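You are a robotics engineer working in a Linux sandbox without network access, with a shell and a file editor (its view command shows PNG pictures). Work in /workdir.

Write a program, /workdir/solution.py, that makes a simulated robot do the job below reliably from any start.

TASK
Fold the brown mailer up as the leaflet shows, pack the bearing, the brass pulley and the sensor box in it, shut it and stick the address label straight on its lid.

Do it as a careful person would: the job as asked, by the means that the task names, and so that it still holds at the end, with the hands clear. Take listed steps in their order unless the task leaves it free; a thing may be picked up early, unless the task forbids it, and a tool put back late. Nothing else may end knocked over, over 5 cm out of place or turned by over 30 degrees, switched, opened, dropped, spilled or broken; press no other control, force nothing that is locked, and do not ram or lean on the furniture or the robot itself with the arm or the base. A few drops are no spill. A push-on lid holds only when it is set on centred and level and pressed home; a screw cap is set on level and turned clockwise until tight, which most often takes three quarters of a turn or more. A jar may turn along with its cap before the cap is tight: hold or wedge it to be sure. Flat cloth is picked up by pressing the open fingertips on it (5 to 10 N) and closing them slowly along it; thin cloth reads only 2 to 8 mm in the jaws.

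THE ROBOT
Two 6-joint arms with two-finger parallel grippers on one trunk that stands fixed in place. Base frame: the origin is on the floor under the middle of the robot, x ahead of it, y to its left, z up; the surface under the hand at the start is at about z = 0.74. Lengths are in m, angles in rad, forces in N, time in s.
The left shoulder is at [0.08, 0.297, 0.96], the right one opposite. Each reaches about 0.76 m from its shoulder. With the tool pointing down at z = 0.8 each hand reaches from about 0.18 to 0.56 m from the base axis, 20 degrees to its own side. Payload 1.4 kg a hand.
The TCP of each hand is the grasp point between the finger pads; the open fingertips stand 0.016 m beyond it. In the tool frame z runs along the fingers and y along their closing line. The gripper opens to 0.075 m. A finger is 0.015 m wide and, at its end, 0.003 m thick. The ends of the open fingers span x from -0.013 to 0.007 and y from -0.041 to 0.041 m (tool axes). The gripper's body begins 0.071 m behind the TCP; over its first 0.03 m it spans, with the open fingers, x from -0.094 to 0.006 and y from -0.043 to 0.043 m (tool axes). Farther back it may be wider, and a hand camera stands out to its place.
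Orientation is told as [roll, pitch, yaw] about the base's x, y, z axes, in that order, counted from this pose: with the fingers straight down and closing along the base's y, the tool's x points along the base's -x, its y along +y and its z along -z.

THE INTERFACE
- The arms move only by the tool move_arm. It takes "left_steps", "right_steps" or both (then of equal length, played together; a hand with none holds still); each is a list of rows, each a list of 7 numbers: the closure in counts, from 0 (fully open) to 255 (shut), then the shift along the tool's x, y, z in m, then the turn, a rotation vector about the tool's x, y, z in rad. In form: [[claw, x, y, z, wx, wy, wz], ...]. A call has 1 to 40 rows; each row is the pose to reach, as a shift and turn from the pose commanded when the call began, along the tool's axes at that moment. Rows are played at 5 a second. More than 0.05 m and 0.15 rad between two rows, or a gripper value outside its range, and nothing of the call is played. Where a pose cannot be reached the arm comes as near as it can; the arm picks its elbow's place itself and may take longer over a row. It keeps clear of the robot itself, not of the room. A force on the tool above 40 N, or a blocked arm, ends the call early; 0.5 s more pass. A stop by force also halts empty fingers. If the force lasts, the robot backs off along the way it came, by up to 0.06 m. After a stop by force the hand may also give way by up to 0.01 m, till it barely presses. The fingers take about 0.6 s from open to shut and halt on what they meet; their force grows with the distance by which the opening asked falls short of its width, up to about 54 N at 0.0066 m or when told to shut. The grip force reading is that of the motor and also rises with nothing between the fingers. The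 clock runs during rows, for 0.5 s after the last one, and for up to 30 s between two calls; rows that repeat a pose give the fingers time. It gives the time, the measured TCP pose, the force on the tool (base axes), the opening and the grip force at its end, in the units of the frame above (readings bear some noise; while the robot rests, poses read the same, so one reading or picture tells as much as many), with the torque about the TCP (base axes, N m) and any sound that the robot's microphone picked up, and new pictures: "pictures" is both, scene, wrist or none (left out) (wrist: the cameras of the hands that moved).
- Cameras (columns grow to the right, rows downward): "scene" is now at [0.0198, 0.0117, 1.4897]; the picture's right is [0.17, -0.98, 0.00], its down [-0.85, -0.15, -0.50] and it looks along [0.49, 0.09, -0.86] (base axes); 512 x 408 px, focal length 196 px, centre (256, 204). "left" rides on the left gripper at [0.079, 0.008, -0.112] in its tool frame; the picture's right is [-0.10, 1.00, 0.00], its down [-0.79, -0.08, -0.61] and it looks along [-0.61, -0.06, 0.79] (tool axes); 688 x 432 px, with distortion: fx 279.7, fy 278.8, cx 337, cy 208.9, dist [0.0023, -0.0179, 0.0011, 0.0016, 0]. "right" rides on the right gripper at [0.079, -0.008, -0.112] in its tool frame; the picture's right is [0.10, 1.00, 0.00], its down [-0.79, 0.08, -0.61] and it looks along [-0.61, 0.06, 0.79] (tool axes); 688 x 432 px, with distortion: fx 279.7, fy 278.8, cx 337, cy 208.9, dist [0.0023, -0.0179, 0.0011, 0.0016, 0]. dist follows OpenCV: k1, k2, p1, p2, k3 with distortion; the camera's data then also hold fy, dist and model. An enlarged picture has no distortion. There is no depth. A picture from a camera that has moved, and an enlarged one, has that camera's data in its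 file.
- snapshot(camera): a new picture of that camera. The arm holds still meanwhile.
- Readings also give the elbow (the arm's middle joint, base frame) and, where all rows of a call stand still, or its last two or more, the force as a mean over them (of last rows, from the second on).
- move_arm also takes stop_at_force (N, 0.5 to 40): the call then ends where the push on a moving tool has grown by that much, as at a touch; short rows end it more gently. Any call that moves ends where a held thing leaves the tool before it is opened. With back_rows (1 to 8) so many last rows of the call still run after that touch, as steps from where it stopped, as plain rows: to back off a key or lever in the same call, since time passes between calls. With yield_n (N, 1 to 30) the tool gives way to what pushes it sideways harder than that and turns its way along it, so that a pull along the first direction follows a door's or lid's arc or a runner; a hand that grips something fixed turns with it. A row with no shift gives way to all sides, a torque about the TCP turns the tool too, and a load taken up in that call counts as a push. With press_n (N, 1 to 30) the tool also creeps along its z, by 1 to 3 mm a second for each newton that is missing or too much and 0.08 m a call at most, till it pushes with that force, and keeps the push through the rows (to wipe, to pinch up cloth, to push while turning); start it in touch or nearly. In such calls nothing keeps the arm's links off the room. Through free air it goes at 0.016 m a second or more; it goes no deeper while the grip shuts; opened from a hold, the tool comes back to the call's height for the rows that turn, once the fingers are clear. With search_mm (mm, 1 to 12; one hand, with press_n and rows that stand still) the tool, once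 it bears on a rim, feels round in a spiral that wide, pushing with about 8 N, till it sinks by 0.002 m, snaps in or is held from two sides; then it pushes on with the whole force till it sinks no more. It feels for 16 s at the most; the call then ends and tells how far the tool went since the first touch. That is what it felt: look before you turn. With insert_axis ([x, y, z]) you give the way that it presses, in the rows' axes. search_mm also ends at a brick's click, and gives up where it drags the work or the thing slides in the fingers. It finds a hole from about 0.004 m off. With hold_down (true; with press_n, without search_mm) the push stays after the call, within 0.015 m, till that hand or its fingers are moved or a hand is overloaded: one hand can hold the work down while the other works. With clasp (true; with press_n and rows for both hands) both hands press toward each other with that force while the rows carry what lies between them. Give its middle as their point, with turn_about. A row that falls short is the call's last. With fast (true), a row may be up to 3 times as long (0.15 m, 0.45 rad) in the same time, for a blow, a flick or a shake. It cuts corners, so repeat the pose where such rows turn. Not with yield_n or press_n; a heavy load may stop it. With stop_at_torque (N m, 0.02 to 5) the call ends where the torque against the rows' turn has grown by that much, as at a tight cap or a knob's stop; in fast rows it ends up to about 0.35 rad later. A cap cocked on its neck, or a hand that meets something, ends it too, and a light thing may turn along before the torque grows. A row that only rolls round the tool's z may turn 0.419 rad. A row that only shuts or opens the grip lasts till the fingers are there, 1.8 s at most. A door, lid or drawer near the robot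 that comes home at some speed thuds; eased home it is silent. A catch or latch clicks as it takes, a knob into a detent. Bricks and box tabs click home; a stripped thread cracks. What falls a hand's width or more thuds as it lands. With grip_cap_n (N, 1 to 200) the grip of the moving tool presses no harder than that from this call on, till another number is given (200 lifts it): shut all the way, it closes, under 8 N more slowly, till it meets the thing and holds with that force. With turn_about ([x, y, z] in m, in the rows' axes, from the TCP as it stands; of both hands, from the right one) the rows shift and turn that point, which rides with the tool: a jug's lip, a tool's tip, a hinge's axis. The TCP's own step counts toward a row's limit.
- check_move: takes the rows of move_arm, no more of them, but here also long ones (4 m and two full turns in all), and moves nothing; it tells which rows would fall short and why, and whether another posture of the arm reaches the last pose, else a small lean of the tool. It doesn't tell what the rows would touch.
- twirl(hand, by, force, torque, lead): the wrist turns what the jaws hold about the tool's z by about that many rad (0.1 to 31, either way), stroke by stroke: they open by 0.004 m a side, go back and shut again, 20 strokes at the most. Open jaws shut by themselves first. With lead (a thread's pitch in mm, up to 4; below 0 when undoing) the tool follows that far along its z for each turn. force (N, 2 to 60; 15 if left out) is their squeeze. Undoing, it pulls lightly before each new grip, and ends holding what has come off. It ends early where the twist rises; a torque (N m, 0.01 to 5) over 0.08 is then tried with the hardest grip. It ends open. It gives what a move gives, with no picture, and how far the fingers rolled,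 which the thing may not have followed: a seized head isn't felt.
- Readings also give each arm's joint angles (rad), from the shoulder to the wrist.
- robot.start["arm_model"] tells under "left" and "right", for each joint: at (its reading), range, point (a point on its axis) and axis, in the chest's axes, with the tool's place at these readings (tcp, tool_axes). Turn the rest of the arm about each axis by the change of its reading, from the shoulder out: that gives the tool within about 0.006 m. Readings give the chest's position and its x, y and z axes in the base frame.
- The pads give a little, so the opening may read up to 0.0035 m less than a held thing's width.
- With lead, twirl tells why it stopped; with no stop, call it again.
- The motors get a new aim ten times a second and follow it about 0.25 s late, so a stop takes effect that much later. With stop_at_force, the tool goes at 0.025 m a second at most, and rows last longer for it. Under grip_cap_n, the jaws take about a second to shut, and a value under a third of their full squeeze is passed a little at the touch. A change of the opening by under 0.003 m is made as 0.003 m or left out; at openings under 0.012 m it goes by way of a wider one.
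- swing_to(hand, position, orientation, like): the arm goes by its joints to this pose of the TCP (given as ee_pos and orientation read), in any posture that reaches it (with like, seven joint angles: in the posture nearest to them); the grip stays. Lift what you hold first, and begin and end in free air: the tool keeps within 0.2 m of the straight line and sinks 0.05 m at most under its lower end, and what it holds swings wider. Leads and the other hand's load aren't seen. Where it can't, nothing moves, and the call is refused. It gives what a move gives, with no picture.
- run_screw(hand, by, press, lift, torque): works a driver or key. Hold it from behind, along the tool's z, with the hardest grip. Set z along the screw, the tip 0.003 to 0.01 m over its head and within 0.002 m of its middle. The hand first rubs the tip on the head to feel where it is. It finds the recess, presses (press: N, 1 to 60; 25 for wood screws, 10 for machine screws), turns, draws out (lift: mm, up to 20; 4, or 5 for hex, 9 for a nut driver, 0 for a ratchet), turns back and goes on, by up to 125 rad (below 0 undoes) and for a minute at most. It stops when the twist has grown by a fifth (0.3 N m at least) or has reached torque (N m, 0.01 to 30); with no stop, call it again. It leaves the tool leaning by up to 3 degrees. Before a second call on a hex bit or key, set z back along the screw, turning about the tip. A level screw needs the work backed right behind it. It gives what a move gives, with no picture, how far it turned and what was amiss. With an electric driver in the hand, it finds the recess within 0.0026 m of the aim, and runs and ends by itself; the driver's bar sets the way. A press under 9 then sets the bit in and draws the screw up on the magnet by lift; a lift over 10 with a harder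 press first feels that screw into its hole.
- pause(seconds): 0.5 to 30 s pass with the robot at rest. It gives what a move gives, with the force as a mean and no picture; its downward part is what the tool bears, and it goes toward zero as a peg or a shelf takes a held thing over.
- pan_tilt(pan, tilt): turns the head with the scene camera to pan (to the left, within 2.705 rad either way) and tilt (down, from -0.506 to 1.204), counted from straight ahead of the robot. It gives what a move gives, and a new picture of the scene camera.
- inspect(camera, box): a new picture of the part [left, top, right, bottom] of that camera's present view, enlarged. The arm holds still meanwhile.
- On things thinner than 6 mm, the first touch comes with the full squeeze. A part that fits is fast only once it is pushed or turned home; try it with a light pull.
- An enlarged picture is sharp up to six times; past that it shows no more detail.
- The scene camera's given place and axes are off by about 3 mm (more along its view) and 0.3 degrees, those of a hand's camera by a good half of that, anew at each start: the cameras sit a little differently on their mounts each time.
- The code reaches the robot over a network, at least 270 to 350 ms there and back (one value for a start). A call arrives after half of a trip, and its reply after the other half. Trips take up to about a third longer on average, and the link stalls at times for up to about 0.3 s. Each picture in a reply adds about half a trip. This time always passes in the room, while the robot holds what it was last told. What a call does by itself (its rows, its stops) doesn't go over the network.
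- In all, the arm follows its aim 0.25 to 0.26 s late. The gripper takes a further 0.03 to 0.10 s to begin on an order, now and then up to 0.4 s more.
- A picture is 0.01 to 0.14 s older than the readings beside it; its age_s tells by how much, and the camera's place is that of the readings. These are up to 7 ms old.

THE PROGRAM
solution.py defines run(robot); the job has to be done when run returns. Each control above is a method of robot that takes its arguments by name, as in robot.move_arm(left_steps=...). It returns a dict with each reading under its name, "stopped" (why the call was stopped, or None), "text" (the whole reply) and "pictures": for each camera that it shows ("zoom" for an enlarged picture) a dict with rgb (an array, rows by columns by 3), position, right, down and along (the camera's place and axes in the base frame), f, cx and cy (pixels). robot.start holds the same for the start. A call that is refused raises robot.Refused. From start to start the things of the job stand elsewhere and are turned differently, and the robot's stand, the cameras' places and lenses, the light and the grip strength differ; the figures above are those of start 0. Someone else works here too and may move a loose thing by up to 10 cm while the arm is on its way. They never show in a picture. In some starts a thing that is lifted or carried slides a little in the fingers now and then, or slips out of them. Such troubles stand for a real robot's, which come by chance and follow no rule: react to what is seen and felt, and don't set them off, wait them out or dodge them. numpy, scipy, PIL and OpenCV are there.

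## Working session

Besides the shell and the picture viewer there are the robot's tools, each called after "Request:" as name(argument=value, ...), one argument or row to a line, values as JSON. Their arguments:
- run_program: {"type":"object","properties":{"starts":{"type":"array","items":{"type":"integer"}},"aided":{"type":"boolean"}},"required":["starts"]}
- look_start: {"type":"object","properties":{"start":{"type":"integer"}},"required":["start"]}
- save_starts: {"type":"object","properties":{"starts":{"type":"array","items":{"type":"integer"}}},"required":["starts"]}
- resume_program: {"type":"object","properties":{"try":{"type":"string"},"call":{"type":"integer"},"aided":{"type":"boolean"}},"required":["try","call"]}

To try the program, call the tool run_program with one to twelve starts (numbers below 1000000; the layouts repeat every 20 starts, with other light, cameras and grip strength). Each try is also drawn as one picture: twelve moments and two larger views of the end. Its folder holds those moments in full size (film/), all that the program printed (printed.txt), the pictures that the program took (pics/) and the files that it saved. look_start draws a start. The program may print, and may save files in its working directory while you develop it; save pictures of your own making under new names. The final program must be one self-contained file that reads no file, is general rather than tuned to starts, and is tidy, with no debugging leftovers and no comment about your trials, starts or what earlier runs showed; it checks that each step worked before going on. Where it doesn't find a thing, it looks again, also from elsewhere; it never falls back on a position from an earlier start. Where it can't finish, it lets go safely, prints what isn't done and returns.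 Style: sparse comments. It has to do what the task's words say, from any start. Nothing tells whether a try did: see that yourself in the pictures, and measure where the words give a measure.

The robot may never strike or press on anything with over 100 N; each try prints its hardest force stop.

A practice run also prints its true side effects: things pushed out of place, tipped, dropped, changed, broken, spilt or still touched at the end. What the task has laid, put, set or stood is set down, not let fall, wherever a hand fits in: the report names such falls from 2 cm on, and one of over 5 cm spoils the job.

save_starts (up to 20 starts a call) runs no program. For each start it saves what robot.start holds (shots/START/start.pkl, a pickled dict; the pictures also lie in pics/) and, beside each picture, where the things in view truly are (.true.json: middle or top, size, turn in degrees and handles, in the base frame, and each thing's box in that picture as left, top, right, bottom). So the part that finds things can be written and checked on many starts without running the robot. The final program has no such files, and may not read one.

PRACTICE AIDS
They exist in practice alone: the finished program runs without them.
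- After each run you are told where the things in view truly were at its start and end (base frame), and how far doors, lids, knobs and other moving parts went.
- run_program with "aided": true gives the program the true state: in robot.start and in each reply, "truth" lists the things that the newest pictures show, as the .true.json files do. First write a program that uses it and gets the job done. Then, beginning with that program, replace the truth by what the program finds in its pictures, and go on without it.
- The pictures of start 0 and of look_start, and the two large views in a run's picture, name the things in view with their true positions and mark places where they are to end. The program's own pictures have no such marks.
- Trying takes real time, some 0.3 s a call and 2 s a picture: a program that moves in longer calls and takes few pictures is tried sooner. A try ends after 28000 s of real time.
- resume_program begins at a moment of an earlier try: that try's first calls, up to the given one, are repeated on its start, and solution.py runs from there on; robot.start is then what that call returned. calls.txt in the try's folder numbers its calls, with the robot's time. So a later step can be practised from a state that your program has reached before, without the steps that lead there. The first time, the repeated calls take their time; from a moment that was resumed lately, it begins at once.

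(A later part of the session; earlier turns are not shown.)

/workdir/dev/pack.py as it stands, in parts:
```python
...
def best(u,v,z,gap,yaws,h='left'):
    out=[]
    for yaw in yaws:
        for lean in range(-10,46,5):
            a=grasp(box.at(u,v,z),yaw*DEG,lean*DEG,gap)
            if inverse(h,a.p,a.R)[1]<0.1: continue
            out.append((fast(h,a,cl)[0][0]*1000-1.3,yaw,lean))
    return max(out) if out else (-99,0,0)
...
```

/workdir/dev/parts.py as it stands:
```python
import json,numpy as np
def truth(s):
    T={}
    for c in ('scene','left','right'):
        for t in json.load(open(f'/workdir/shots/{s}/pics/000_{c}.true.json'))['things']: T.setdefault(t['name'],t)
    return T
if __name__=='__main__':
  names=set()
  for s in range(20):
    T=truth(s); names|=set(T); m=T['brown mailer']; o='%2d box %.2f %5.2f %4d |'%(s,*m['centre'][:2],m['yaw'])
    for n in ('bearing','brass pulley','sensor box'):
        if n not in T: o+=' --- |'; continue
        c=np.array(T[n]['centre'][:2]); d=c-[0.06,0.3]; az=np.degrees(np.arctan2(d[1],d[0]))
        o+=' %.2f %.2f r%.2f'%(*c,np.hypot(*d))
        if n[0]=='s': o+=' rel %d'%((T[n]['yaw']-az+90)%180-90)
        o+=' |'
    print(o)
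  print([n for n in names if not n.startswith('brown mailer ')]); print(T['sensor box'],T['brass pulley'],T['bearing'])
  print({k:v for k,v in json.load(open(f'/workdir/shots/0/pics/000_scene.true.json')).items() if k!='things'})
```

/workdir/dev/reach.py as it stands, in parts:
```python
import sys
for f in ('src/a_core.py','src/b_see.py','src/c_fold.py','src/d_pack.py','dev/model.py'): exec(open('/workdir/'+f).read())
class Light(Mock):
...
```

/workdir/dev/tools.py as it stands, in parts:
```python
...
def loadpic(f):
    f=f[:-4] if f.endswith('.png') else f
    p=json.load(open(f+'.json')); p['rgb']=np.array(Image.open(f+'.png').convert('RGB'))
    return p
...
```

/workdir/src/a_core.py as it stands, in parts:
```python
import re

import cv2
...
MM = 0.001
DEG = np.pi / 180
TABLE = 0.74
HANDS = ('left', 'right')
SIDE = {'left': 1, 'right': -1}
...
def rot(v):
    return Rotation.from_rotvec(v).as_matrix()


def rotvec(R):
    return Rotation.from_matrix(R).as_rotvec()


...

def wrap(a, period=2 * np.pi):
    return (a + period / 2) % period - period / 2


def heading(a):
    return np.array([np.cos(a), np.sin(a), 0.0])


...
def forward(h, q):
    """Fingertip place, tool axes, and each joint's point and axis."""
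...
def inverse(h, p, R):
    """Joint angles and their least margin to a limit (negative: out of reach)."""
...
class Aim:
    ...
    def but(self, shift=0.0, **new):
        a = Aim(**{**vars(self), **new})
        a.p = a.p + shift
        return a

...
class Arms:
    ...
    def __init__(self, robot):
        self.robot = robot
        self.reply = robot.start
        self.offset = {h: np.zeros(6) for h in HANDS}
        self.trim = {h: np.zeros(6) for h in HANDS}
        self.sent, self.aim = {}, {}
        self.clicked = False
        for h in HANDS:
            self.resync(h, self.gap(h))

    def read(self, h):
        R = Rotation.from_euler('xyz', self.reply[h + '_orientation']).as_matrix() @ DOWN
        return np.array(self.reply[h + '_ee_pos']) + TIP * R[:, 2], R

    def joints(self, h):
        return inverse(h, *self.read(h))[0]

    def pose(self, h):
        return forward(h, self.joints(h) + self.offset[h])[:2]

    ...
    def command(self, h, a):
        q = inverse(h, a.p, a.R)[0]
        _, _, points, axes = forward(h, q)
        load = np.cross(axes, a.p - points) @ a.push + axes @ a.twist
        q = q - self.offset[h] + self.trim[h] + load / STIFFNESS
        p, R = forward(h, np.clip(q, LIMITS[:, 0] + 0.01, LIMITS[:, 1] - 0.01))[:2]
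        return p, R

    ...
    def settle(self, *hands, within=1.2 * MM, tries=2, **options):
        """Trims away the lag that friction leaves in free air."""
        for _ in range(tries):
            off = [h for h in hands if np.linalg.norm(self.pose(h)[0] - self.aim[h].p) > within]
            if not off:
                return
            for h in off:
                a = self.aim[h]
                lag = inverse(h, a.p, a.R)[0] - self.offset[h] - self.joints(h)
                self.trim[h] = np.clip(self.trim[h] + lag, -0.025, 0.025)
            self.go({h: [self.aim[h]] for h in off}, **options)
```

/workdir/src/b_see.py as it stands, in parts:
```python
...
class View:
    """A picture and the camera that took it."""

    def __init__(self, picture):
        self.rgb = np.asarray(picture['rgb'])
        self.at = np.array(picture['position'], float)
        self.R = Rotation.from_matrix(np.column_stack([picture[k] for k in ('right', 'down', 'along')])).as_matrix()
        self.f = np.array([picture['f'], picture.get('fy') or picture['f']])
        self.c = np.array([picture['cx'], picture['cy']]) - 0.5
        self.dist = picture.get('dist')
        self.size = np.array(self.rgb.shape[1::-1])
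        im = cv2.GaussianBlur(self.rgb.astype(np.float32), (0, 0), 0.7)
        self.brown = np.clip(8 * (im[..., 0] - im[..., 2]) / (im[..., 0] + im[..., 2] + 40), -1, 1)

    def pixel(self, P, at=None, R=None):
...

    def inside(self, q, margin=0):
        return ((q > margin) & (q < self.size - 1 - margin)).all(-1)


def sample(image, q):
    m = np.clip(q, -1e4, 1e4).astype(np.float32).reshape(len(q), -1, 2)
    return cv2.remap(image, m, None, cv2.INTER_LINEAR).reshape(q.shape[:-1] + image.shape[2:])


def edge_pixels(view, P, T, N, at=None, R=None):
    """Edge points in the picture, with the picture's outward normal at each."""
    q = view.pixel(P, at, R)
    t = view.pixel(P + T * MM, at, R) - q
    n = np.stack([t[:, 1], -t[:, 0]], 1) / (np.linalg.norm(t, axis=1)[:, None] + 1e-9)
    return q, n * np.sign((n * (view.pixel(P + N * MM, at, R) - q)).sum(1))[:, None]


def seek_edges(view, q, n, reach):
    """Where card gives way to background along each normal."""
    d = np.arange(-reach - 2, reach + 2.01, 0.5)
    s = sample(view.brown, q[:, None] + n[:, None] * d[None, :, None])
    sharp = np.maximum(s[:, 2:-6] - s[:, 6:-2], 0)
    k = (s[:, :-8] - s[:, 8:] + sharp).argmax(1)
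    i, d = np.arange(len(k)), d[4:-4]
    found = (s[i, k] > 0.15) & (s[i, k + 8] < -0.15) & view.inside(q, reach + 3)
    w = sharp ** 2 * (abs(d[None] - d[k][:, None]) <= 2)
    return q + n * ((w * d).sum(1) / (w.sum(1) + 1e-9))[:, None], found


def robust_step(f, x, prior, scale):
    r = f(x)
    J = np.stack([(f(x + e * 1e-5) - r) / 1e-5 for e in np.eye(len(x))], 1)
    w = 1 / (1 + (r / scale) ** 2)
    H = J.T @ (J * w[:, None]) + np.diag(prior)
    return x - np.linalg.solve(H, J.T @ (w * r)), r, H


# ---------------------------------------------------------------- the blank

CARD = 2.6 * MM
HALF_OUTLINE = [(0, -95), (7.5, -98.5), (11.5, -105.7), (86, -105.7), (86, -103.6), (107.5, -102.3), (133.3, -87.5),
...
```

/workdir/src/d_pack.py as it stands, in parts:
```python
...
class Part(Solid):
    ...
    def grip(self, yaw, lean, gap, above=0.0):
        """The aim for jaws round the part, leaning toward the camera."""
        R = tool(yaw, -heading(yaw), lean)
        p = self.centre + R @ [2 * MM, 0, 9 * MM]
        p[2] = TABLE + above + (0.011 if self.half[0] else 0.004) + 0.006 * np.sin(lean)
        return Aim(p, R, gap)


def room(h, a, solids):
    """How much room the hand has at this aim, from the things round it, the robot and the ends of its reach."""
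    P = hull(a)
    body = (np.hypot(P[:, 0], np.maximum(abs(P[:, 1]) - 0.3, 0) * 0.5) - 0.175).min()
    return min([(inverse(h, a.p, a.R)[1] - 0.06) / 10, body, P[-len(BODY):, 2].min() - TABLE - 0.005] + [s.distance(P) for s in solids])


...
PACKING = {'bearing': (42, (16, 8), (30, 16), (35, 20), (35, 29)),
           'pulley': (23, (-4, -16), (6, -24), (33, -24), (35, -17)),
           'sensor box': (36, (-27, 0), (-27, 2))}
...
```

View /tmp/m.png

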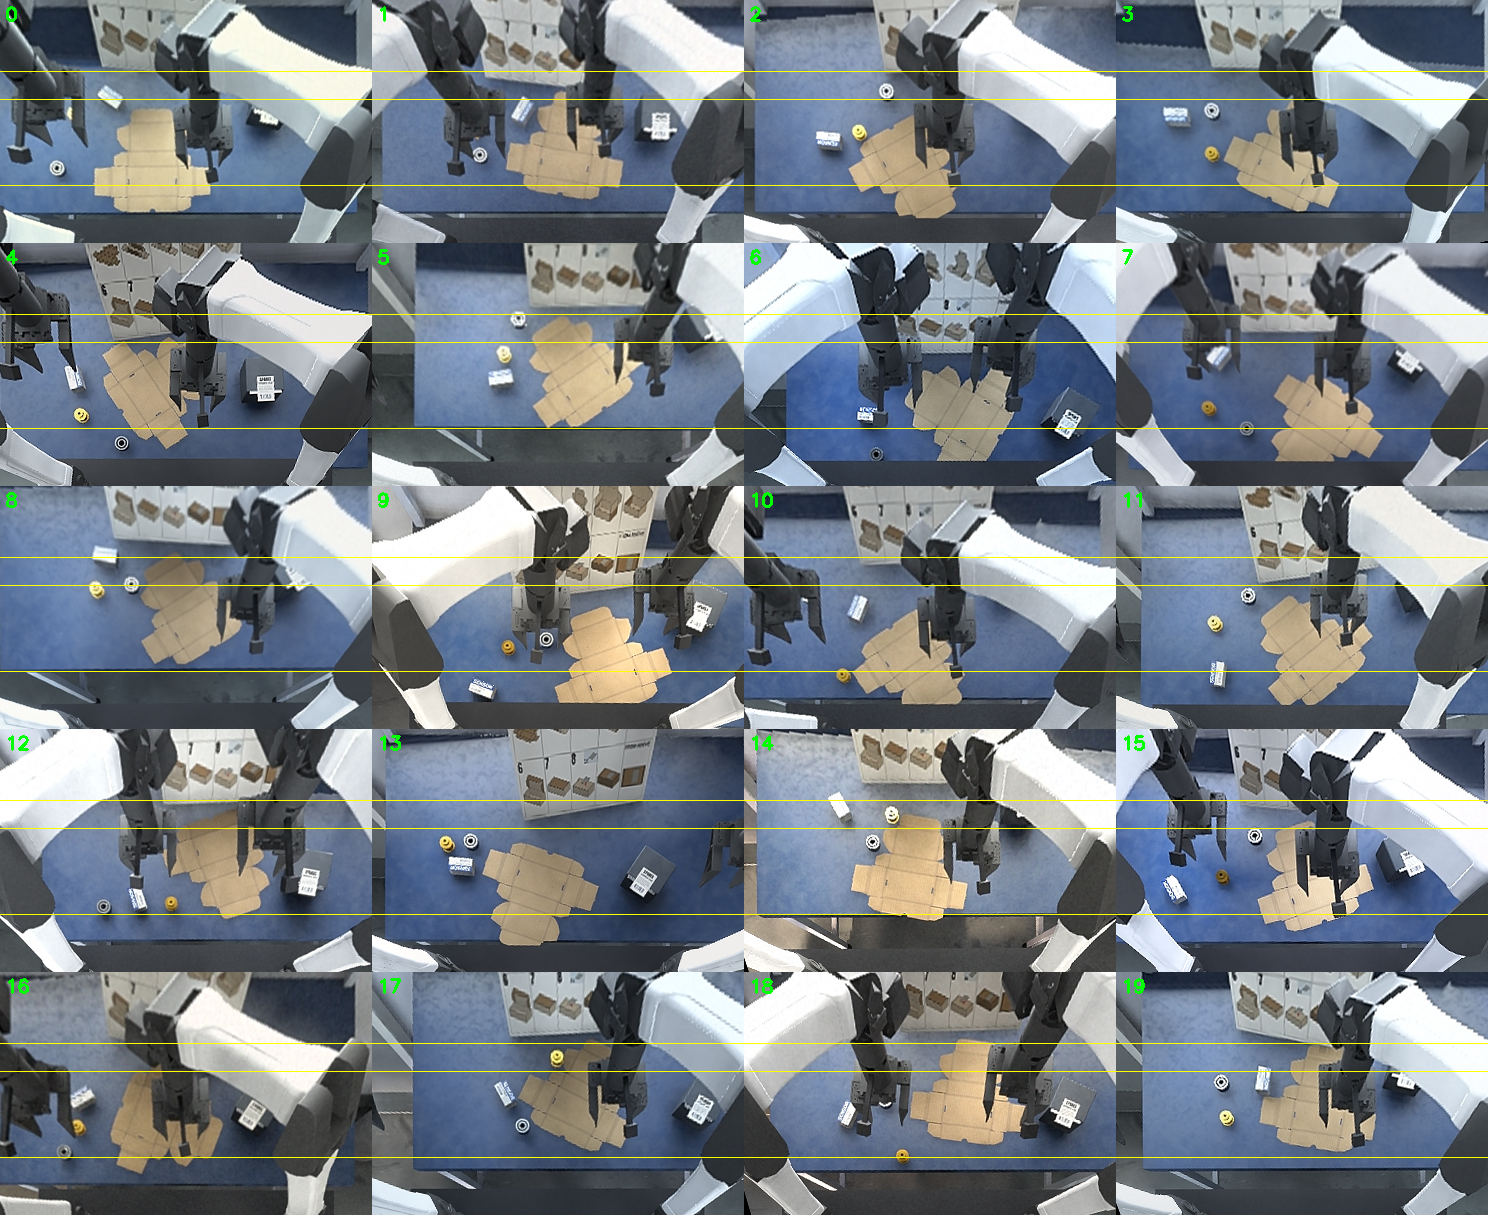

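```bash
cd /workdir && cp -r src src_old1 && python3 - <<'E'
s=open('src/b_see.py').read()
head=s[:s.index('# ---------------------------------------------------------------- the blank')]
head=head.replace('''    def inside(self, q, margin=0):
        return ((q > margin) & (q < self.size - 1 - margin)).all(-1)
''','''    def inside(self, q, margin=0):
        return ((q > margin) & (q < self.size - 1 - margin)).all(-1)

    def plan(self, image, centre, half, step):
        """The image as if seen from straight above, at the height of `centre`; rows run along x."""
        return sample(image, self.pixel(centre + grid(half, step)))

    def cast(self, P, z=TABLE):
        """Where the sight lines through these points meet a level plane."""
        return self.at + (P - self.at) * ((z - self.at[2]) / (P[..., 2:] - self.at[2]))


class Eye:
    """The head camera, turned to the table."""

    def __init__(self, robot):
        self.robot = robot
        self.wide = View(robot.pan_tilt(pan=0, tilt=1.1)['pictures']['scene'])

    def zoom(self, centre, radius):
        q, size = self.wide.pixel(centre + radius * np.array([X, -X, Y, -Y])), self.wide.size
        half = size * np.clip((np.ptp(q, axis=0) / size).max(), 1 / 6, 1) / 2
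        mid = np.clip((q.min(0) + q.max(0)) / 2, half, size - half)
        return View(self.robot.inspect(camera='scene', box=[round(k) for k in (*mid - half, *mid + half)])['pictures']['zoom'])


def grid(half, step):
    k = np.arange(-round(half / step), round(half / step) + 1) * step
    return k[:, None, None] * X + k[:, None] * Y


def best_match(image, template, yaws, step, method):
    """The score, shift from the image's middle and yaw at which the template fits best."""
    found = []
    for yaw in yaws:
        score = cv2.matchTemplate(image, template(yaw).astype(np.float32), method)
        k = np.unravel_index(score.argmax(), score.shape)
        found.append((score[k], np.r_[k - (np.array(score.shape) - 1) / 2, 0] * step, yaw))
    return max(found, key=lambda f: f[0])
''')
new='''# ---------------------------------------------------------------- finding the mailer

CARD = 2.6 * MM
PANELS = {  # the panel it hangs on, the hinge's axis and place, and the outline, in mm on the flat blank
    'base': (None, X, 0, [(88.3, -51.5), (88.3, 51.5)]),
    'front': ('base', -X, 51.5, [(0, -95), (7.5, -98.5), (11.5, -105.7), (86, -105.7), (86, -51.5)]),
    'back': ('base', X, 51.5, [(86, 51.5), (86, 104.5)]),
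    'lid': ('back', X, 104.5, [(78.5, 104.5), (78.5, 204.5)]),
    'flap': ('lid', X, 204.5, [(73, 204.5), (73, 231), (71.2, 239.5), (65.7, 247.4), (58, 251.7), (50, 253.2)]),
    'front ear': ('front', -Y, 85, [(85, -103.6), (107.5, -102.3), (133.3, -87.5), (133.3, -59.5), (129.5, -55.2), (85, -55.2)]),
    'back ear': ('back', -Y, 85, [(85, 55.2), (129.5, 55.2), (133.3, 59.5), (133.3, 87.5), (107.5, 102), (85, 103.3)]),
    'wing': ('lid', -Y, 77, [(77, 107.5), (80.5, 107.5), (92.8, 112.9), (100.8, 119.5), (110.5, 131.5), (122, 150.9), (122, 183), (77, 199.7)]),
    'outer': ('base', -Y, 88.3, [(88.3, -53.6), (141.5, -53.6), (141.5, 53.6), (88.3, 53.6)]),
    'top': ('outer', -Y, 141.5, [(141.5, -49.5), (148, -49.2), (148, 49.2), (141.5, 49.5)]),
    'inner': ('top', -Y, 148, [(148, -49.2), (200.5, -46.2), (200.5, 46.2), (148, 49.2)])}


class Box:
    """A place on the table. For the mailer, u runs to its right and v toward its lid, from the middle of its base."""

    def __init__(self, centre, yaw):
        self.centre, self.yaw = np.array([centre[0], centre[1], TABLE]), yaw
        self.R = rot(Z * yaw)
        self.u, self.v = self.R[:, 0], self.R[:, 1]

    def at(self, u, v, z=0.0):
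        return self.centre + self.R @ np.array([u, v, z]) * MM


def outlines(box, folds, eye=None):
    """The corners of each panel's half, on the face turned to the eye. Folds are in degrees, by panel or by hand and panel."""
    shapes = []
    for h in HANDS:
        M, poses = box.R * [-SIDE[h], 1, 1], {None: (np.eye(3), 0 * Z)}
        for name, (parent, axis, place, corners) in PANELS.items():
            R, p = poses[parent]
            hinge, turn = place * np.cross(Z, axis), rot(axis * folds.get(f'{h} {name}', folds.get(name, 0)) * DEG)
            R, p = poses[name] = R @ turn, p + R @ (hinge - turn @ hinge)
            if axis[0]:
                corners = corners + [(0, corners[-1][1]), (0, corners[0][1])]
            P = box.centre + (np.array(corners) @ R.T[:2] + p + 1.3 * Z) @ M.T * MM
            face = M @ R[:, 2]
            shapes.append((P if eye is None else P + 1.1 * MM * face * np.sign((eye - P[0]) @ face))[::-SIDE[h]])
    return shapes


def painted(shapes, size):
    mask = np.zeros(size, np.uint8)
    for corners in shapes:
        cv2.fillPoly(mask, [np.round(np.clip(corners, -1e4, 1e4) * 16).astype(np.int32)], 1, shift=4)
    return mask


class Rim:
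    """Points on those edges of the mailer that a camera sees against the background."""

    def __init__(self, view, box, folds):
        shapes = outlines(box, folds, view.at)
        a, b = self.ends(shapes)
        length = np.linalg.norm(b - a, axis=1)
        counts = np.where(length > 0.009, np.maximum(length // 0.005, 1), 0).astype(int)
        self.edge = np.repeat(np.arange(len(a)), counts)
        self.share = np.concatenate([0.5 + (1 - 0.005 / d) * ((np.arange(n) + 0.5) / n - 0.5) for d, n in zip(length, counts) if n])[:, None]
        P = self.points(shapes)
        q = view.pixel(P)
        t = view.pixel(P + (b - a)[self.edge] / length[self.edge, None] * MM) - q
        n = np.stack([t[:, 1], -t[:, 0]], 1) / (np.linalg.norm(t, axis=1)[:, None] + 1e-9)
        mask = painted(map(view.pixel, shapes), view.size[::-1]).astype(np.float32)
        side = np.mean([sample(mask, q - k * n) - sample(mask, q + k * n) for k in (2, 4)], 0)
        keep = (abs(side) > 0.9) & view.inside(q, 6)
        self.edge, self.share, self.normal = self.edge[keep], self.share[keep], (n * np.sign(side)[:, None])[keep]

    def ends(self, shapes):
        return np.vstack(shapes), np.vstack([np.roll(s, -1, 0) for s in shapes])

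    def points(self, shapes):
        a, b = self.ends(shapes)
        return a[self.edge] + (b - a)[self.edge] * self.share


def search_mailer(view, guess, folds, reach, turn):
    """The place near the guess where the brown patch has the mailer's shape."""
    step, half = 0.004, 0.28

    def template(yaw):
        shapes = outlines(Box(guess.centre, yaw), folds)
        mask = painted([(view.cast(P) - guess.centre + half)[:, 1::-1] / step for P in shapes], grid(half, step).shape[:2])
        return 2.0 * mask - cv2.dilate(mask, np.ones((9, 9))) - 0.7 * cv2.erode(mask, np.ones((9, 9)))

    image = view.plan(view.brown, guess.centre, half + reach, step)
    _, shift, yaw = best_match(image, template, guess.yaw + np.arange(-turn, turn + 1, 3) * DEG, step, cv2.TM_CCORR)
    return Box(guess.centre + shift, wrap(yaw))


def fit_mailer(view, box, folds, free=()):
    """Fits the place and the free folds to the edges seen; also gives the share of the edges that were found."""
    def state(x):
        return Box(box.centre[:2] + x[:2], box.yaw + x[2]), {**folds, **{k: folds.get(k, 0) + a / DEG for k, a in zip(free, x[3:])}}

    x = np.zeros(3 + len(free))
    for reach in (12, 10, 8, 6, 4, 3, 3):
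        rim = Rim(view, *state(x))

        def pixels(x):
            return view.pixel(rim.points(outlines(*state(x), view.at)))

        seen, ok = seek_edges(view, pixels(x), rim.normal, reach)
        if ok.sum() < 15:
            return box, folds, 0.0
        for _ in range(2):
            x, r, _ = robust_step(lambda x: ((pixels(x) - seen) * rim.normal).sum(1)[ok], x, [1e4, 1e4, 300] + [60] * len(free), reach / 4)
    return *state(x), (abs(r) < 1.5).sum() / len(ok)


def place_camera(view, box, span):
    """A hand camera's true place, from the outline of the flat blank."""
    shapes = outlines(box, {}, view.at)
    rim, view = Rim(view, box, {}), copy.copy(view)
    P = rim.points(shapes)
    if len(P) < 25:
        return None

    def match(R):
        q = view.pixel(P, R=R)
        return (sample(view.brown, q - 5 * rim.normal) - sample(view.brown, q + 5 * rim.normal)).sum()

    turns = np.arange(-span, span + 0.1)
    at, R = view.at, max((view.R @ rot(np.array([a, b, c]) * DEG) for a in turns for b in turns for c in (-3, 0, 3)), key=match)
    x = np.zeros(6)
    for reach in (12, 10, 8, 6, 4, 3, 3):
        view.at, view.R = at + x[:3], rot(x[3:]) @ R
        rim = Rim(view, box, {})
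        P = rim.points(shapes)
        seen, ok = seek_edges(view, view.pixel(P), rim.normal, reach)
        if ok.sum() < 25:
            return None
        for _ in range(3):
            x, r, H = robust_step(lambda x: ((view.pixel(P, at + x[:3], rot(x[3:]) @ R) - seen) * rim.normal).sum(1)[ok],
                                  x, [1e3] * 3 + [10] * 3, reach / 5)
    return (at + x[:3], rot(x[3:]) @ R, np.linalg.inv(H)) if np.median(abs(r)) < 0.5 else None


class Calibration:
    """Fits both arms' joint errors, their cameras' seats and the head camera's offset to the places found for the hand cameras."""
    SPREAD = np.array(([0.05] * 6 + [0.0015] * 3 + [0.003] * 3) * 2 + [0.005, 0.005, 0.002])

    def __init__(self, arms):
        self.arms, self.shots, self.x = arms, [], np.zeros(27)

    def camera(self, h, q, place, axes, x):
        own = x[12 * HANDS.index(h):]
        p, R = forward(h, q + own[:6])[:2]
        return p + R @ (place + own[6:9]) + x[24:], R @ rot(own[9:12]) @ axes

    def mount(self, h, view):
        p, R = self.arms.read(h)
        return h, self.arms.joints(h), R.T @ (view.at - p), R.T @ view.R

    def correct(self, h, view):
        view.at, view.R = self.camera(*self.mount(h, view), self.x)
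        return view

    def count(self, h):
        return sum(shot[0][0] == h for shot in self.shots)

    def add(self, h, view, box):
        mount = self.mount(h, view)
        fit = place_camera(self.correct(h, view), box, 3 if self.count(h) > 1 else 7)
        if fit is None:
            return
        spread = fit[2] * 0.1 + np.diag([0.001 ** 2] * 3 + [0.0035 ** 2] * 3)
        self.shots.append((mount, fit[0], fit[1], np.linalg.cholesky(np.linalg.inv(spread)).T))

        def miss(x):
            out = [x / self.SPREAD]
            for m, at, R, weight in self.shots:
                p, Q = self.camera(*m, x)
                out.append(weight @ np.r_[p - at, rotvec(Q @ R.T)])
            return np.concatenate(out)

        self.x = least_squares(miss, self.x, loss='soft_l1', f_scale=2.0, x_scale=self.SPREAD).x
        self.arms.offset, self.arms.shift = {'left': self.x[:6], 'right': self.x[12:18]}, self.x[24:]


# ---------------------------------------------------------------- finding the other things

BLUE, WHITE, GREY, DARK, BRASS = np.array([(85, 105, 150), (235, 235, 235), (95, 100, 105), (25, 25, 30), (240, 215, 95)])
LOOKS = {  # the top's height, half the pattern's width, and its patches: colour, half sizes, rounding, middle, depths (mm)
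    'bearing': (18, 30, [((DARK + BLUE) / 2, 0, 0, 23.2, 0, 0, 0, 18), (WHITE, 0, 0, 23.2, 0, 0, 0, 0), (GREY, 0, 0, 19, 0, 0, 0, 0),
                         (WHITE, 0, 0, 13.2, 0, 0, 0, 0), (DARK, 0, 0, 9.6, 0, 0, 0, 0)]),
    'pulley': (26, 30, [(BRASS * 0.6, 0, 0, 21, 0, 0, 8, 26), (BRASS, 0, 0, 21, 0, 0, 8, 8), (BRASS * 0.7, 0, 0, 12, 0, 0, 0, 8),
                        (BRASS, 0, 0, 12, 0, 0, 0, 0), (DARK, 0, 0, 4.8, 0, 0, 0, 0)]),
    'sensor box': (26, 48, [(GREY * 1.2, 39, 22, 0, 0, 0, 0, 26), (WHITE, 39, 22, 0, 0, 0, 0, 0), (BLUE * 1.1, 39, 9, 0, 0, 13, 0, 0),
                            ((BLUE + WHITE) / 2, 33, 5.5, 0, 0, 13, 0, 0), (WHITE * 0.7, 18, 4, 0, -14, -13, 0, 0)]),
    'label': (75, 58, [((GREY + DARK) / 2, 59, 53, 0, 0, 47, 0, 75), (GREY, 59, 53, 0, 0, 47, 0, 0), (WHITE * 0.8, 50, 4, 0, 0, -12, 0, 0),
                       (WHITE, 26, 39, 0, 0, 0, 0, 0), (WHITE * 0.6, 18, 5.5, 0, 0, 29.5, 0, 0), (WHITE * 0.8, 22, 3, 0, 0, 17, 0, 0),
                       (WHITE * 0.7, 18, 6, 0, 0, -23, 0, 0)])}


def spot(view, name, centre, reach, step, yaws, raised=0.0):
    """How well, where and at what yaw the thing's pattern fits best within this reach of the centre."""
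    top, half, patches = LOOKS[name]
    centre = np.r_[centre[:2], TABLE + top * MM + raised]
    slant = (view.at - centre)[:2] / (view.at - centre)[2]

    def template(yaw):
        R = rot(Z * yaw)[:2, :2]
        uv = grid(half * MM, step)[..., :2] @ R / MM
        image = np.ones(uv.shape[:2] + (3,)) * BLUE
        for colour, a, b, radius, u, v, upper, lower in patches:
            for depth in range(upper, lower + 1, 3):
                out = abs(uv - (u, v) - depth * slant @ R) - (a, b)
                out = np.linalg.norm(np.maximum(out, 0), axis=-1) + np.minimum(out.max(-1), 0) - radius
                image += np.clip(0.5 - out * MM / step / 1.5, 0, 1)[..., None] * (colour - image)
        return image

    image = view.plan(view.rgb.astype(np.float32), centre, half * MM + reach, step)
    score, shift, yaw = best_match(image, template, yaws, step, cv2.TM_CCOEFF_NORMED)
    return score, Box(centre + shift, wrap(yaw))


def find_leaflet(view):
    """The middle of the leaflet's foot, with v pointing behind it."""
    step, half, centre = 0.004, 0.24, np.array([0.68, 0, TABLE])

    def template(yaw):
        u, v, _ = np.moveaxis(grid(half, step) @ rot(Z * yaw), -1, 0)
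        paper = (abs(u) < LEAFLET) & (v > 0) & (v < 0.03)
        frame = (abs(u) < LEAFLET + 0.03) & (abs(v) < 0.03) & ~paper
        return paper / paper.sum() - frame / frame.sum()

    rgb = view.rgb.astype(np.float32)
    image = view.plan(np.minimum(rgb[..., 0], rgb[..., 2]) - abs(rgb[..., 0] - rgb[..., 2]), centre, half + 0.25, step)
    _, shift, yaw = best_match(image, template, np.arange(-120, -59, 2) * DEG, step, cv2.TM_CCORR)
    return Box(centre + shift, yaw)


def table_front(view):
    """How near the robot the table top can be seen to reach."""
    x = np.arange(0.14, 0.45, 0.002)
    blue = -sample(view.brown, view.pixel(x[:, None, None] * X + np.arange(-0.45, 0.45, 0.01)[:, None] * Y + TABLE * Z))
    level = np.percentile(blue, 65, axis=1)
    return x[np.flatnonzero(level[:-30] < 0.75 * np.median(level[-30:])).max(initial=0)]
'''
new=new.replace("def spot(","LEAFLET = 0.19\n\n\ndef spot(").replace("0, 0)])}\n\n\nLEAFLET","0, 0)])}\nLEAFLET")
import re
head=head[:head.index('def edge_pixels')]+head[head.index('def seek_edges'):]
open('src/b_see.py','w').write(head+new)
s=open('src/a_core.py').read()
s=s.replace('import re\n','import copy\nimport re\n')
s=s.replace("        self.trim = {h: np.zeros(6) for h in HANDS}\n","        self.trim = {h: np.zeros(6) for h in HANDS}\n        self.shift = np.zeros(3)\n")
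s=s.replace("        return forward(h, self.joints(h) + self.offset[h])[:2]","        p, R = forward(h, self.joints(h) + self.offset[h])[:2]\n        return p + self.shift, R")
s=s.replace("""        q = inverse(h, a.p, a.R)[0]
        _, _, points, axes = forward(h, q)
        load = np.cross(axes, a.p - points) @ a.push""","""        q = inverse(h, a.p - self.shift, a.R)[0]
        p, _, points, axes = forward(h, q)
        load = np.cross(axes, p - points) @ a.push""")
s=s.replace("lag = inverse(h, a.p, a.R)[0]","lag = inverse(h, a.p - self.shift, a.R)[0]")
open('src/a_core.py','w').write(s)
E
cat > dev/lib.py <<'E'
import sys,glob,pickle,json,time
sys.path.insert(0,'/workdir/dev')
from tools import loadpic
from PIL import Image
exec(''.join(open('/workdir/src/'+f).read() for f in ('a_core.py','b_see.py')))
np.set_printoptions(linewidth=200,suppress=True)
E
cat > dev/t_see.py <<'E'
from lib import *
NAME={'bearing':'bearing','pulley':'brass pulley','sensor box':'sensor box','label':'address label'}
for s in (26,29,34,37,22,27):
    d='/workdir/runs/083_start%d/'%s; T=pickle.load(open(d+'truth.pkl','rb')); V=lambda n:View(loadpic(glob.glob(d+'pics/%03d_*.png'%n)[0]))
    w=V(2); t0=time.time()
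    b=search_mailer(w,Box((0.42,0),0),{},0.3,180); t1=time.time(); b2,_,q=fit_mailer(V(4),b,{}); m=T['brown mailer']
    print(s,'coarse',np.round((b.centre-m['centre'])[:2]*1000),round(wrap(b.yaw-m['yaw']*DEG)/DEG,1),'fine',np.round((b2.centre-m['centre'])[:2]*1000,1),round(wrap(b2.yaw-m['yaw']*DEG)/DEG,1),'q %.2f'%q,'t %.1f %.1f'%(t1-t0,time.time()-t1))
    L=find_leaflet(w); print('   leaflet',np.round(L.centre[:2],3),round(L.yaw/DEG),'front %.3f'%table_front(w))
    for (n,k),z in zip(NAME.items(),(8,9,10,7)):
        t0=time.time(); o='   %-10s'%n
        yaws=np.arange(0,360,10)*DEG if n in('sensor box','label') else [0]
        for v,c in ((V(3),(0.45,0.25)),(V(4),(0.45,0)),(V(5),(0.45,-0.25))):
            sc,p=spot(v,n,np.array(c),0.3,0.002,yaws); e=np.linalg.norm((p.centre-T[k]['centre'])[:2])
            o+=' %s%.2f'%('*' if e<0.02 else ' ',sc)
            if e<0.02: best=p
        sc,p=spot(V(z),n,best.centre,0.01,0.0005,best.yaw+np.arange(-7,7.1,1)*DEG if len(yaws)>1 else [0])
        print(o,'| %.2f'%sc,np.round((p.centre-T[k]['centre'])[:2]*1000,1),round(wrap(p.yaw-T[k]['yaw']*DEG)/DEG) if len(yaws)>1 else '','t %.1f'%(time.time()-t0))
E
cd dev && python3 t_see.py
```

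```text
26 coarse [7. 9.] 0.0 fine [3.  9.2] -0.3 q 0.72 t 1.7 0.5
   leaflet [ 0.572 -0.096] -90 front 0.188
   bearing    *0.93 *0.92  0.30 | 0.93 [4. 8.]  t 0.4
   pulley      0.46 *0.77  0.57 | 0.75 [4.5 8.5]  t 0.4
   sensor box *0.82 *0.81  0.59 | 0.82 [4. 8.] 0 t 10.4
   label       0.63  0.64 *0.93 | 0.91 [ 3. 13.] 0 t 20.6
29 coarse [ 3. -1.] 1.0 fine [ 3.3 -0.5] -0.0 q 0.93 t 1.8 0.5
   leaflet [ 0.58  -0.096] -82 front 0.190
   bearing     0.32 *0.90  0.30 | 0.96 [ 4.  -0.5]  t 0.5
   pulley     *0.84 *0.82  0.58 | 0.85 [4. 0.]  t 0.5
   sensor box *0.86  0.61  0.66 | 0.85 [3.5 0. ] 0 t 10.6
   label       0.64  0.61 *0.88 | 0.91 [ 4. -2.] 0 t 21.6
34 coarse [3. 0.] -2.0 fine [ 1.8 -3.1] -0.1 q 0.87 t 1.8 0.5
   leaflet [ 0.78  -0.004] -90 front 0.298
   bearing    *0.83 *0.92  0.32 | 0.94 [ 3. -2.]  t 0.6
   pulley      0.64 *0.74  0.34 | 0.80 [ 4. -3.]  t 0.5
   sensor box *0.74  0.71  0.61 | 0.90 [ 3.5 -1.5] 0 t 9.6
   label       0.58 *0.66 *0.76 | 0.91 [ 4.5 -6.5] 0 t 21.1
37 coarse [ 5. 12.] -1.0 fine [ 3.  10.9] 0.1 q 0.94 t 1.6 0.6
   leaflet [ 0.736 -0.056] -86 front 0.246
   bearing     0.29 *0.90  0.33 | 0.97 [2.5 8.5]  t 0.4
   pulley      0.42 *0.78  0.65 | 0.80 [ 3. 10.]  t 0.5
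   sensor box *0.79 *0.90  0.66 | 0.90 [2.  9.5] 1 t 11.0
   label       0.63  0.61 *0.91 | 0.92 [ 2.5 12. ] 0 t 19.5
22 coarse [6. 7.] 2.0 fine [6.2 5. ] 1.1 q 0.88 t 1.7 0.5
   leaflet [ 0.724 -0.076] -86 front 0.204
   bearing     0.33 *0.80  0.30 | 0.91 [9. 9.]  t 0.5
   pulley     *0.73 *0.65  0.36 | 0.70 [6.  7.5]  t 0.5
   sensor box *0.73  0.47  0.67 | 0.76 [5.5 7.5] 1 t 8.9
   label       0.57  0.51 *0.82 | 0.90 [13.5  3.5] 1 t 19.2
27 coarse [ 3. -4.] 0.0 fine [ 1.8 -4. ] 0.4 q 0.95 t 1.6 0.4
   leaflet [ 0.652 -0.024] -90 front 0.140
   bearing    *0.85 *0.84  0.30 | 0.96 [ 1. -3.]  t 0.4
   pulley     *0.80  0.59  0.52 | 0.81 [ 1.5 -2.5]  t 0.4
   sensor box *0.78  0.61  0.65 | 0.78 [ 2. -2.] 0 t 8.6
   label       0.63  0.53 *0.82 | 0.90 [ 4. -5.] 0 t 18.3
```

```bash
cd /workdir && python3 - <<'E'
s=open('src/b_see.py').read()
a=s.index('def painted('); b=s.index('    def ends(self')
s=s[:a]+'''def corners_on(P, centre, half, step):
    return np.round(((P - centre)[:, 1::-1] / step + round(half / step)) * 16).astype(np.int32)


def shadow(view, shapes, centre, half, step):
    """The part of the table round `centre` that the shapes hide from the camera."""
    mask = np.zeros((2 * round(half / step) + 1,) * 2, np.uint8)
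    for P in shapes:
        cv2.fillPoly(mask, [corners_on(view.cast(P), centre, half, step)], 1, shift=4)
    return mask


class Rim:
    """Points on those edges of the mailer that a camera sees against the background."""

    def __init__(self, view, box, folds):
        shapes = outlines(box, folds, view.at)
        a, b = self.ends(shapes)
        length = np.linalg.norm(b - a, axis=1)
        counts = np.where(length > 0.009, length // 0.005, 0).astype(int)
        self.edge = np.repeat(np.arange(len(a)), counts)
        self.share = np.concatenate([0.5 + (1 - 0.005 / d) * ((np.arange(n) + 0.5) / n - 0.5) for d, n in zip(length, counts) if n])[:, None]
        P = self.points(shapes)
        ahead = P + ((b - a) / (length[:, None] + 1e-9))[self.edge] * MM
        flat, across = view.cast(P), units(np.cross(view.cast(ahead) - view.cast(P), Z))
        mask = shadow(view, shapes, box.centre, 0.5, MM).astype(np.float32)
        side = sum(sample(mask, (flat - box.centre + k * across)[:, 1::-1] / MM + 500) * -np.sign(k) for k in (-0.004, -0.002, 0.002, 0.004))
        q = view.pixel(P)
        n = units((view.pixel(ahead) - q)[:, ::-1] * [1, -1])
        n *= np.sign(side * (n * (view.pixel(flat + across * MM) - q)).sum(1))[:, None]
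        keep = (abs(side) > 1.8) & view.inside(q, 6)
        self.edge, self.share, self.normal = self.edge[keep], self.share[keep], n[keep]

'''+s[b:]
s=s.replace('''        shapes = outlines(Box(guess.centre, yaw), folds)
        mask = painted([(view.cast(P) - guess.centre + half)[:, 1::-1] / step for P in shapes], grid(half, step).shape[:2])
''','''        mask = shadow(view, outlines(Box(guess.centre, yaw), folds), guess.centre, half, step)
''')
s=s.replace('''            shapes.append((P if eye is None else P + 1.1 * MM * face * np.sign((eye - P[0]) @ face))[::-SIDE[h]])''','''            shapes.append(P if eye is None else P + 1.1 * MM * face * np.sign((eye - P[0]) @ face))''')
a=s.index('    def template(yaw):\n        R = rot(Z * yaw)[:2'); b=s.index('    image = view.plan(view.rgb.astype')
s=s[:a]+'''    ring = np.array([heading(a) for a in (np.arange(24) + 0.5) * 15 * DEG])

    def template(yaw):
        image = np.full(grid(half * MM, step).shape, BLUE, np.uint8).repeat(3, 0).repeat(3, 1)
        for colour, a, b, radius, u, v, *depths in patches:
            P = (ring * radius + np.sign(ring) * (a, b, 0) + (u, v, 0)) @ rot(Z * yaw).T
            corners = corners_on(np.vstack([P + depth * slant for depth in depths]) * MM, 0, len(image) // 2 * step / 3, step / 3)
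            cv2.fillConvexPoly(image, cv2.convexHull(corners), colour.tolist(), shift=4)
        return cv2.GaussianBlur(image, (0, 0), 1.5)[1::3, 1::3]

'''+s[b:]
s=s.replace("slant = (view.at - centre)[:2] / (view.at - centre)[2]\n\n","slant = (view.at - centre) / (view.at - centre)[2]\n")
s=s.replace('''        self.brown = np.clip(8 * (im[..., 0] - im[..., 2]) / (im[..., 0] + im[..., 2] + 40), -1, 1)''','''        self.warmth = (im[..., 0] - im[..., 2]) / (im[..., 0] + im[..., 2] + 40)
        self.brown = np.clip(8 * self.warmth, -1, 1)''')
s=s.replace("blue = -sample(view.brown,","blue = -sample(view.warmth,").replace("< 0.75 * np.median","< 0.6 * np.median")
open('src/b_see.py','w').write(s)
s=open('src/a_core.py').read()
s=s.replace('''def wrap(''','''def units(V):
    return V / (np.linalg.norm(V, axis=-1, keepdims=True) + 1e-12)


def wrap(''')
open('src/a_core.py','w').write(s)
E
cat > dev/t_see2.py <<'E'
from lib import *
from parts import truth
for s in range(20):
    st=pickle.load(open('/workdir/shots/%d/start.pkl'%s,'rb')); w=View(st['pictures']['scene']); m=truth(s)['brown mailer']
    b=search_mailer(w,Box((0.42,0),0),{},0.25,180); b2,_,q=fit_mailer(w,b,{}); L=find_leaflet(w)
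    tb=Box(m['centre'],m['yaw']*DEG); rng=np.random.default_rng(0)
    card=np.array([tb.at(u,v) for u,v in rng.uniform((-80,-90),(80,200),(200,2))]); tab=np.c_[rng.uniform((0.32,-0.45),(0.55,0.45),(600,2)),np.full(600,0.74)]
    o=''
    for c in ('scene','left','right'):
        v=View(st['pictures'][c]); x=v.warmth.ravel(); o+=' %s %.2f/%.2f'%(c[0],np.percentile(x,97 if c!='scene' else 99.3),np.percentile(x,20 if c!='scene' else 4))
    print(s,np.round((b2.centre-m['centre'])[:2]*1000,1),round(wrap(b2.yaw-m['yaw']*DEG)/DEG,1),'q %.2f'%q,'leaflet',np.round(L.centre[:2],3),round(L.yaw/DEG),'front %.3f'%table_front(w),o)
E
cd dev && python3 t_see.py | cut -c1-110; python3 t_see2.py
```

```text
26 coarse [7. 9.] 0.0 fine [3.  9.2] -0.3 q 0.71 t 1.4 0.6
   leaflet [ 0.572 -0.096] -90 front 0.190
   bearing    *0.93 *0.91  0.31 | 0.93 [4. 8.]  t 0.4
   pulley      0.45 *0.77  0.57 | 0.76 [4.5 8.5]  t 0.4
   sensor box *0.81 *0.81  0.59 | 0.82 [4. 8.] 0 t 6.7
   label       0.63  0.63 *0.93 | 0.91 [ 3. 13.] 0 t 8.8
29 coarse [ 3. -1.] 1.0 fine [ 3.3 -0.5] -0.0 q 0.92 t 1.5 0.6
   leaflet [ 0.58  -0.096] -82 front 0.194
   bearing     0.31 *0.90  0.31 | 0.96 [ 4.  -0.5]  t 0.4
   pulley     *0.84 *0.82  0.57 | 0.86 [4. 0.]  t 0.4
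   sensor box *0.84  0.61  0.66 | 0.84 [ 3.5 -0.5] 0 t 7.4
   label       0.63  0.62 *0.89 | 0.91 [ 4. -2.] 0 t 8.2
34 coarse [3. 0.] -2.0 fine [ 1.8 -3.1] -0.1 q 0.86 t 1.3 0.6
   leaflet [ 0.78  -0.004] -90 front 0.298
   bearing    *0.82 *0.92  0.33 | 0.94 [ 3.  -2.5]  t 0.4
   pulley      0.64 *0.75  0.33 | 0.81 [ 4. -3.]  t 0.3
   sensor box *0.74  0.70  0.62 | 0.90 [ 3.5 -1.5] 0 t 6.1
   label       0.58 *0.66 *0.76 | 0.91 [ 4.5 -6.5] 0 t 7.6
37 coarse [ 5. 12.] -1.0 fine [ 3.  10.9] 0.1 q 0.94 t 1.3 0.5
   leaflet [ 0.736 -0.056] -86 front 0.250
   bearing     0.30 *0.89  0.34 | 0.97 [2.5 8.5]  t 0.4
   pulley      0.41 *0.78  0.64 | 0.82 [ 3. 10.]  t 0.4
   sensor box *0.79 *0.90  0.66 | 0.90 [2.  9.5] 1 t 5.7
   label       0.63  0.60 *0.91 | 0.92 [ 2.5 12. ] 0 t 8.3
22 coarse [6. 7.] 2.0 fine [6.2 5. ] 1.1 q 0.88 t 1.3 0.5
   leaflet [ 0.724 -0.076] -86 front 0.204
   bearing     0.33 *0.81  0.31 | 0.91 [9. 9.]  t 0.3
   pulley     *0.75 *0.67  0.36 | 0.72 [6.  7.5]  t 0.3
   sensor box *0.73  0.47  0.67 | 0.76 [5.  7.5] 1 t 6.0
   label       0.57  0.51 *0.83 | 0.90 [13.5  3.5] 1 t 7.7
27 coarse [ 3. -4.] 0.0 fine [ 1.8 -4. ] 0.4 q 0.95 t 1.3 0.5
   leaflet [ 0.652 -0.024] -90 front 0.186
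   bearing    *0.84 *0.82  0.30 | 0.96 [ 1. -3.]  t 0.3
   pulley     *0.82  0.58  0.51 | 0.82 [ 1.5 -2.5]  t 0.3
   sensor box *0.79  0.60  0.64 | 0.79 [ 2. -2.] 0 t 6.1
   label       0.62  0.53 *0.83 | 0.90 [ 4. -5.] 0 t 6.6
0 [-3.4 -2. ] 0.4 q 0.86 leaflet [ 0.708 -0.228] -116 front 0.198  s 0.13/-0.20 l 0.11/-0.23 r 0.10/-0.21
1 [0.5 4.7] -0.2 q 0.78 leaflet [0.664 0.08 ] -96 front 0.202  s 0.14/-0.23 l 0.13/-0.22 r 0.13/-0.22
2 [-0.7  3.5] 0.4 q 0.65 leaflet [ 0.564 -0.248] -120 front 0.202  s 0.16/-0.21 l 0.18/-0.11 r 0.16/-0.22
3 [2.5 2. ] -0.2 q 0.75 leaflet [ 0.544 -0.196] -120 front 0.202  s 0.12/-0.24 l 0.14/-0.16 r 0.19/-0.19
4 [ 5.5 -0.9] 0.1 q 0.81 leaflet [ 0.568 -0.236] -118 front 0.192  s 0.15/-0.19 l 0.15/-0.19 r 0.15/-0.21
5 [-4.  -5.4] -0.6 q 0.86 leaflet [ 0.732 -0.132] -90 front 0.294  s 0.15/-0.17 l 0.17/-0.03 r 0.14/-0.21
6 [ 1.  -3.5] 0.2 q 0.66 leaflet [0.924 0.14 ] -92 front 0.186  s 0.08/-0.34 l 0.16/-0.25 r 0.13/-0.28
7 [-0.7  0.8] 0.2 q 0.75 leaflet [0.644 0.032] -90 front 0.186  s 0.14/-0.24 l 0.14/-0.25 r 0.15/-0.24
8 [ 3.6 -2.2] 0.5 q 0.81 leaflet [0.756 0.044] -92 front 0.298  s 0.12/-0.24 l 0.13/-0.11 r 0.10/-0.24
9 [ 4.  -0.7] -0.4 q 0.67 leaflet [0.608 0.24 ] -60 front 0.194  s 0.20/-0.21 l 0.18/-0.22 r 0.20/-0.21
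10 [-0.6 -4.7] 0.2 q 0.61 leaflet [ 0.536 -0.248] -118 front 0.200  s 0.14/-0.21 l 0.17/-0.19 r 0.15/-0.19
11 [-3.2  4.1] -0.5 q 0.86 leaflet [0.624 0.088] -82 front 0.182  s 0.14/-0.24 l 0.14/-0.21 r 0.13/-0.26
12 [ 5.3 -1.2] 0.6 q 0.73 leaflet [ 0.704 -0.112] -84 front 0.204  s 0.16/-0.19 l 0.15/-0.22 r 0.15/-0.22
13 [ 1.8 -3.7] 0.1 q 0.92 leaflet [ 0.672 -0.116] -80 front 0.202  s 0.14/-0.26 l 0.15/-0.10 r 0.13/-0.26
14 [-8.3  0.8] 0.2 q 0.67 leaflet [ 0.904 -0.076] -84 front 0.294  s 0.20/-0.15 l 0.19/-0.01 r 0.27/-0.06
15 [-2.7 -2.3] 0.1 q 0.75 leaflet [ 0.892 -0.148] -70 front 0.198  s 0.11/-0.29 l 0.12/-0.28 r 0.11/-0.31
16 [-1.4  2.2] -0.4 q 0.69 leaflet [ 0.572 -0.124] -118 front 0.140  s 0.19/-0.16 l 0.14/-0.23 r 0.17/-0.20
17 [4.2 0.1] 0.1 q 0.71 leaflet [0.732 0.028] -86 front 0.252  s 0.13/-0.24 l 0.14/-0.15 r 0.16/-0.21
18 [-3.3  3.9] 0.7 q 0.74 leaflet [0.928 0.18 ] -104 front 0.248  s 0.19/-0.18 l 0.16/-0.22 r 0.14/-0.23
19 [4.7 1.4] 0.3 q 0.71 leaflet [0.724 0.084] -102 front 0.252  s 0.13/-0.22 l 0.13/-0.13 r 0.09/-0.26
```

```bash
cd /workdir && python3 - <<'E'
s=open('src/b_see.py').read()
s=s.replace("def __init__(self, picture):","def __init__(self, picture, card=None):")
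s=s.replace("        self.brown = np.clip(8 * self.warmth, -1, 1)","        self.brown = np.clip(8 * (self.warmth + 0.15 - (card or np.percentile(self.warmth, 96))), -1, 1)")
s=s.replace("""        self.wide = View(robot.pan_tilt(pan=0, tilt=1.1)['pictures']['scene'])
""","""        picture = robot.pan_tilt(pan=0, tilt=1.1)['pictures']['scene']
        self.card = np.percentile(View(picture).warmth, 99.3)
        self.wide = View(picture, self.card)
""")
s=s.replace("['pictures']['zoom'])","['pictures']['zoom'], self.card)")
s=s.replace("x = np.arange(0.14, 0.45, 0.002)","x = np.arange(0.18, 0.45, 0.002)")
open('src/b_see.py','w').write(s)
E
cat > dev/t_grip.py <<'E'
from lib import *
exec(open('/workdir/src/c_fold.py').read()+open('/workdir/src/d_pack.py').read())
from parts import truth
NAME={'bearing':'bearing','pulley':'brass pulley','sensor box':'sensor box'}
for s in range(20):
    T=truth(s); P={n:Part(n,T[k]['centre'],T[k]['yaw']*DEG) for n,k in NAME.items() if k in T}; o='%2d'%s
    for n,p in P.items():
        others=[q for q in P.values() if q is not p]; res=[]
        def best(leans,mis,sides):
            b=(-9,)
            for yaw in (np.add.outer([p.yaw,p.yaw+np.pi],np.array(mis)*DEG).ravel() if p.half[0] else np.arange(0,360,15)*DEG):
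                for lean in leans:
                    for sd in sides:
                        a=p.grip(yaw,lean*DEG,0.075); a=a.but(Z*0.036*abs(np.sin(sd*DEG))*0.7,R=a.R@rot(X*sd*DEG))
                        b=max(b,(round(min(min(room('left',a.but(Z*z),others) for z in (0,0.05)),0.008),3),-abs(sd),-abs(lean),lean,sd))
            return b
        a=best([PACKING[n][0]],[0],[0]); o+=' | %s %.2f %.2f: %d'%(n[0],*p.centre[:2],a[0]*1000)
        if a[0]<0.006:
            a=best([-25,-12,0,15,30,42,52],[0],[0]); o+=' any %d(l%d)'%(a[0]*1000,a[3])
            if a[0]<0.006 and n[0]=='s':
                a=best([-25,0,15,30,42,52],[-30,0,30],[0]); o+=' mis %d(l%d)'%(a[0]*1000,a[3])
                a=best([-25,0,15,30,42,52],[-30,0,30],[-15,0,15]); o+=' side %d(l%d)'%(a[0]*1000,a[3])
    print(o)
E
cd dev && python3 t_grip.py
```

```text
 0 | b 0.36 0.44: 8 | p 0.54 0.39: 8 | s 0.59 0.26: 8
 1 | b 0.40 0.26: 8 | p 0.49 0.28: 8 | s 0.55 0.11: 8
 2 | b 0.62 0.15: 8 | p 0.48 0.24: 8 | s 0.45 0.34: 8
 3 | b 0.55 0.31: 8 | p 0.40 0.31: 8 | s 0.53 0.43: 8
 4 | b 0.24 0.22: 3 any 8(l-12) | p 0.34 0.36: 8 | s 0.46 0.38: 8
 5 | b 0.67 0.14: 8 | p 0.56 0.19: 8 | s 0.47 0.20: 8
 6 | b 0.21 0.19: -30 any -9(l-25) | p 0.49 0.13: 8 | s 0.34 0.21: 8
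 7 | b 0.30 0.19: 8 | p 0.37 0.32: 8 | s 0.55 0.28: 8
 8 | b 0.59 0.19: 8 | p 0.58 0.31: 8 | s 0.69 0.28: -79 any -78(l-25) mis -8(l52) side 8(l42)
 9 | b 0.40 0.04: 8 | p 0.38 0.17: 8 | s 0.23 0.26: -14 any 5(l-25) mis 8(l-25) side 8(l-25)
10 | b 0.56 0.43: 8 | p 0.28 0.30: 8 | s 0.51 0.25: 8
11 | b 0.56 0.18: 8 | p 0.47 0.30: 8 | s 0.29 0.28: -45 any 8(l0)
12 | b 0.32 0.29: 8 | p 0.33 0.05: 8 | s 0.35 0.17: 8
13 | b 0.54 0.30: 8 | p 0.54 0.39: 8 | s 0.46 0.33: 8
14 | b 0.55 0.20: 8 | p 0.65 0.13: -29 any 8(l42) | s 0.68 0.31: 4 any 8(l42)
15 | b 0.57 0.17: 8 | p 0.43 0.28: 8 | s 0.39 0.44: 8
16 | b 0.31 0.41: 8 | p 0.40 0.37: 8 | s 0.49 0.35: 8
17 | b 0.40 0.12: 8 | p 0.64 0.00: -54 any 8(l42) | s 0.51 0.18: 8
18 | b 0.50 0.15: 8 | p 0.30 0.09: 8 | s 0.45 0.28: 8
19 | b 0.55 0.28: 8 | p 0.43 0.26: 8 | s 0.56 0.13: 8
```

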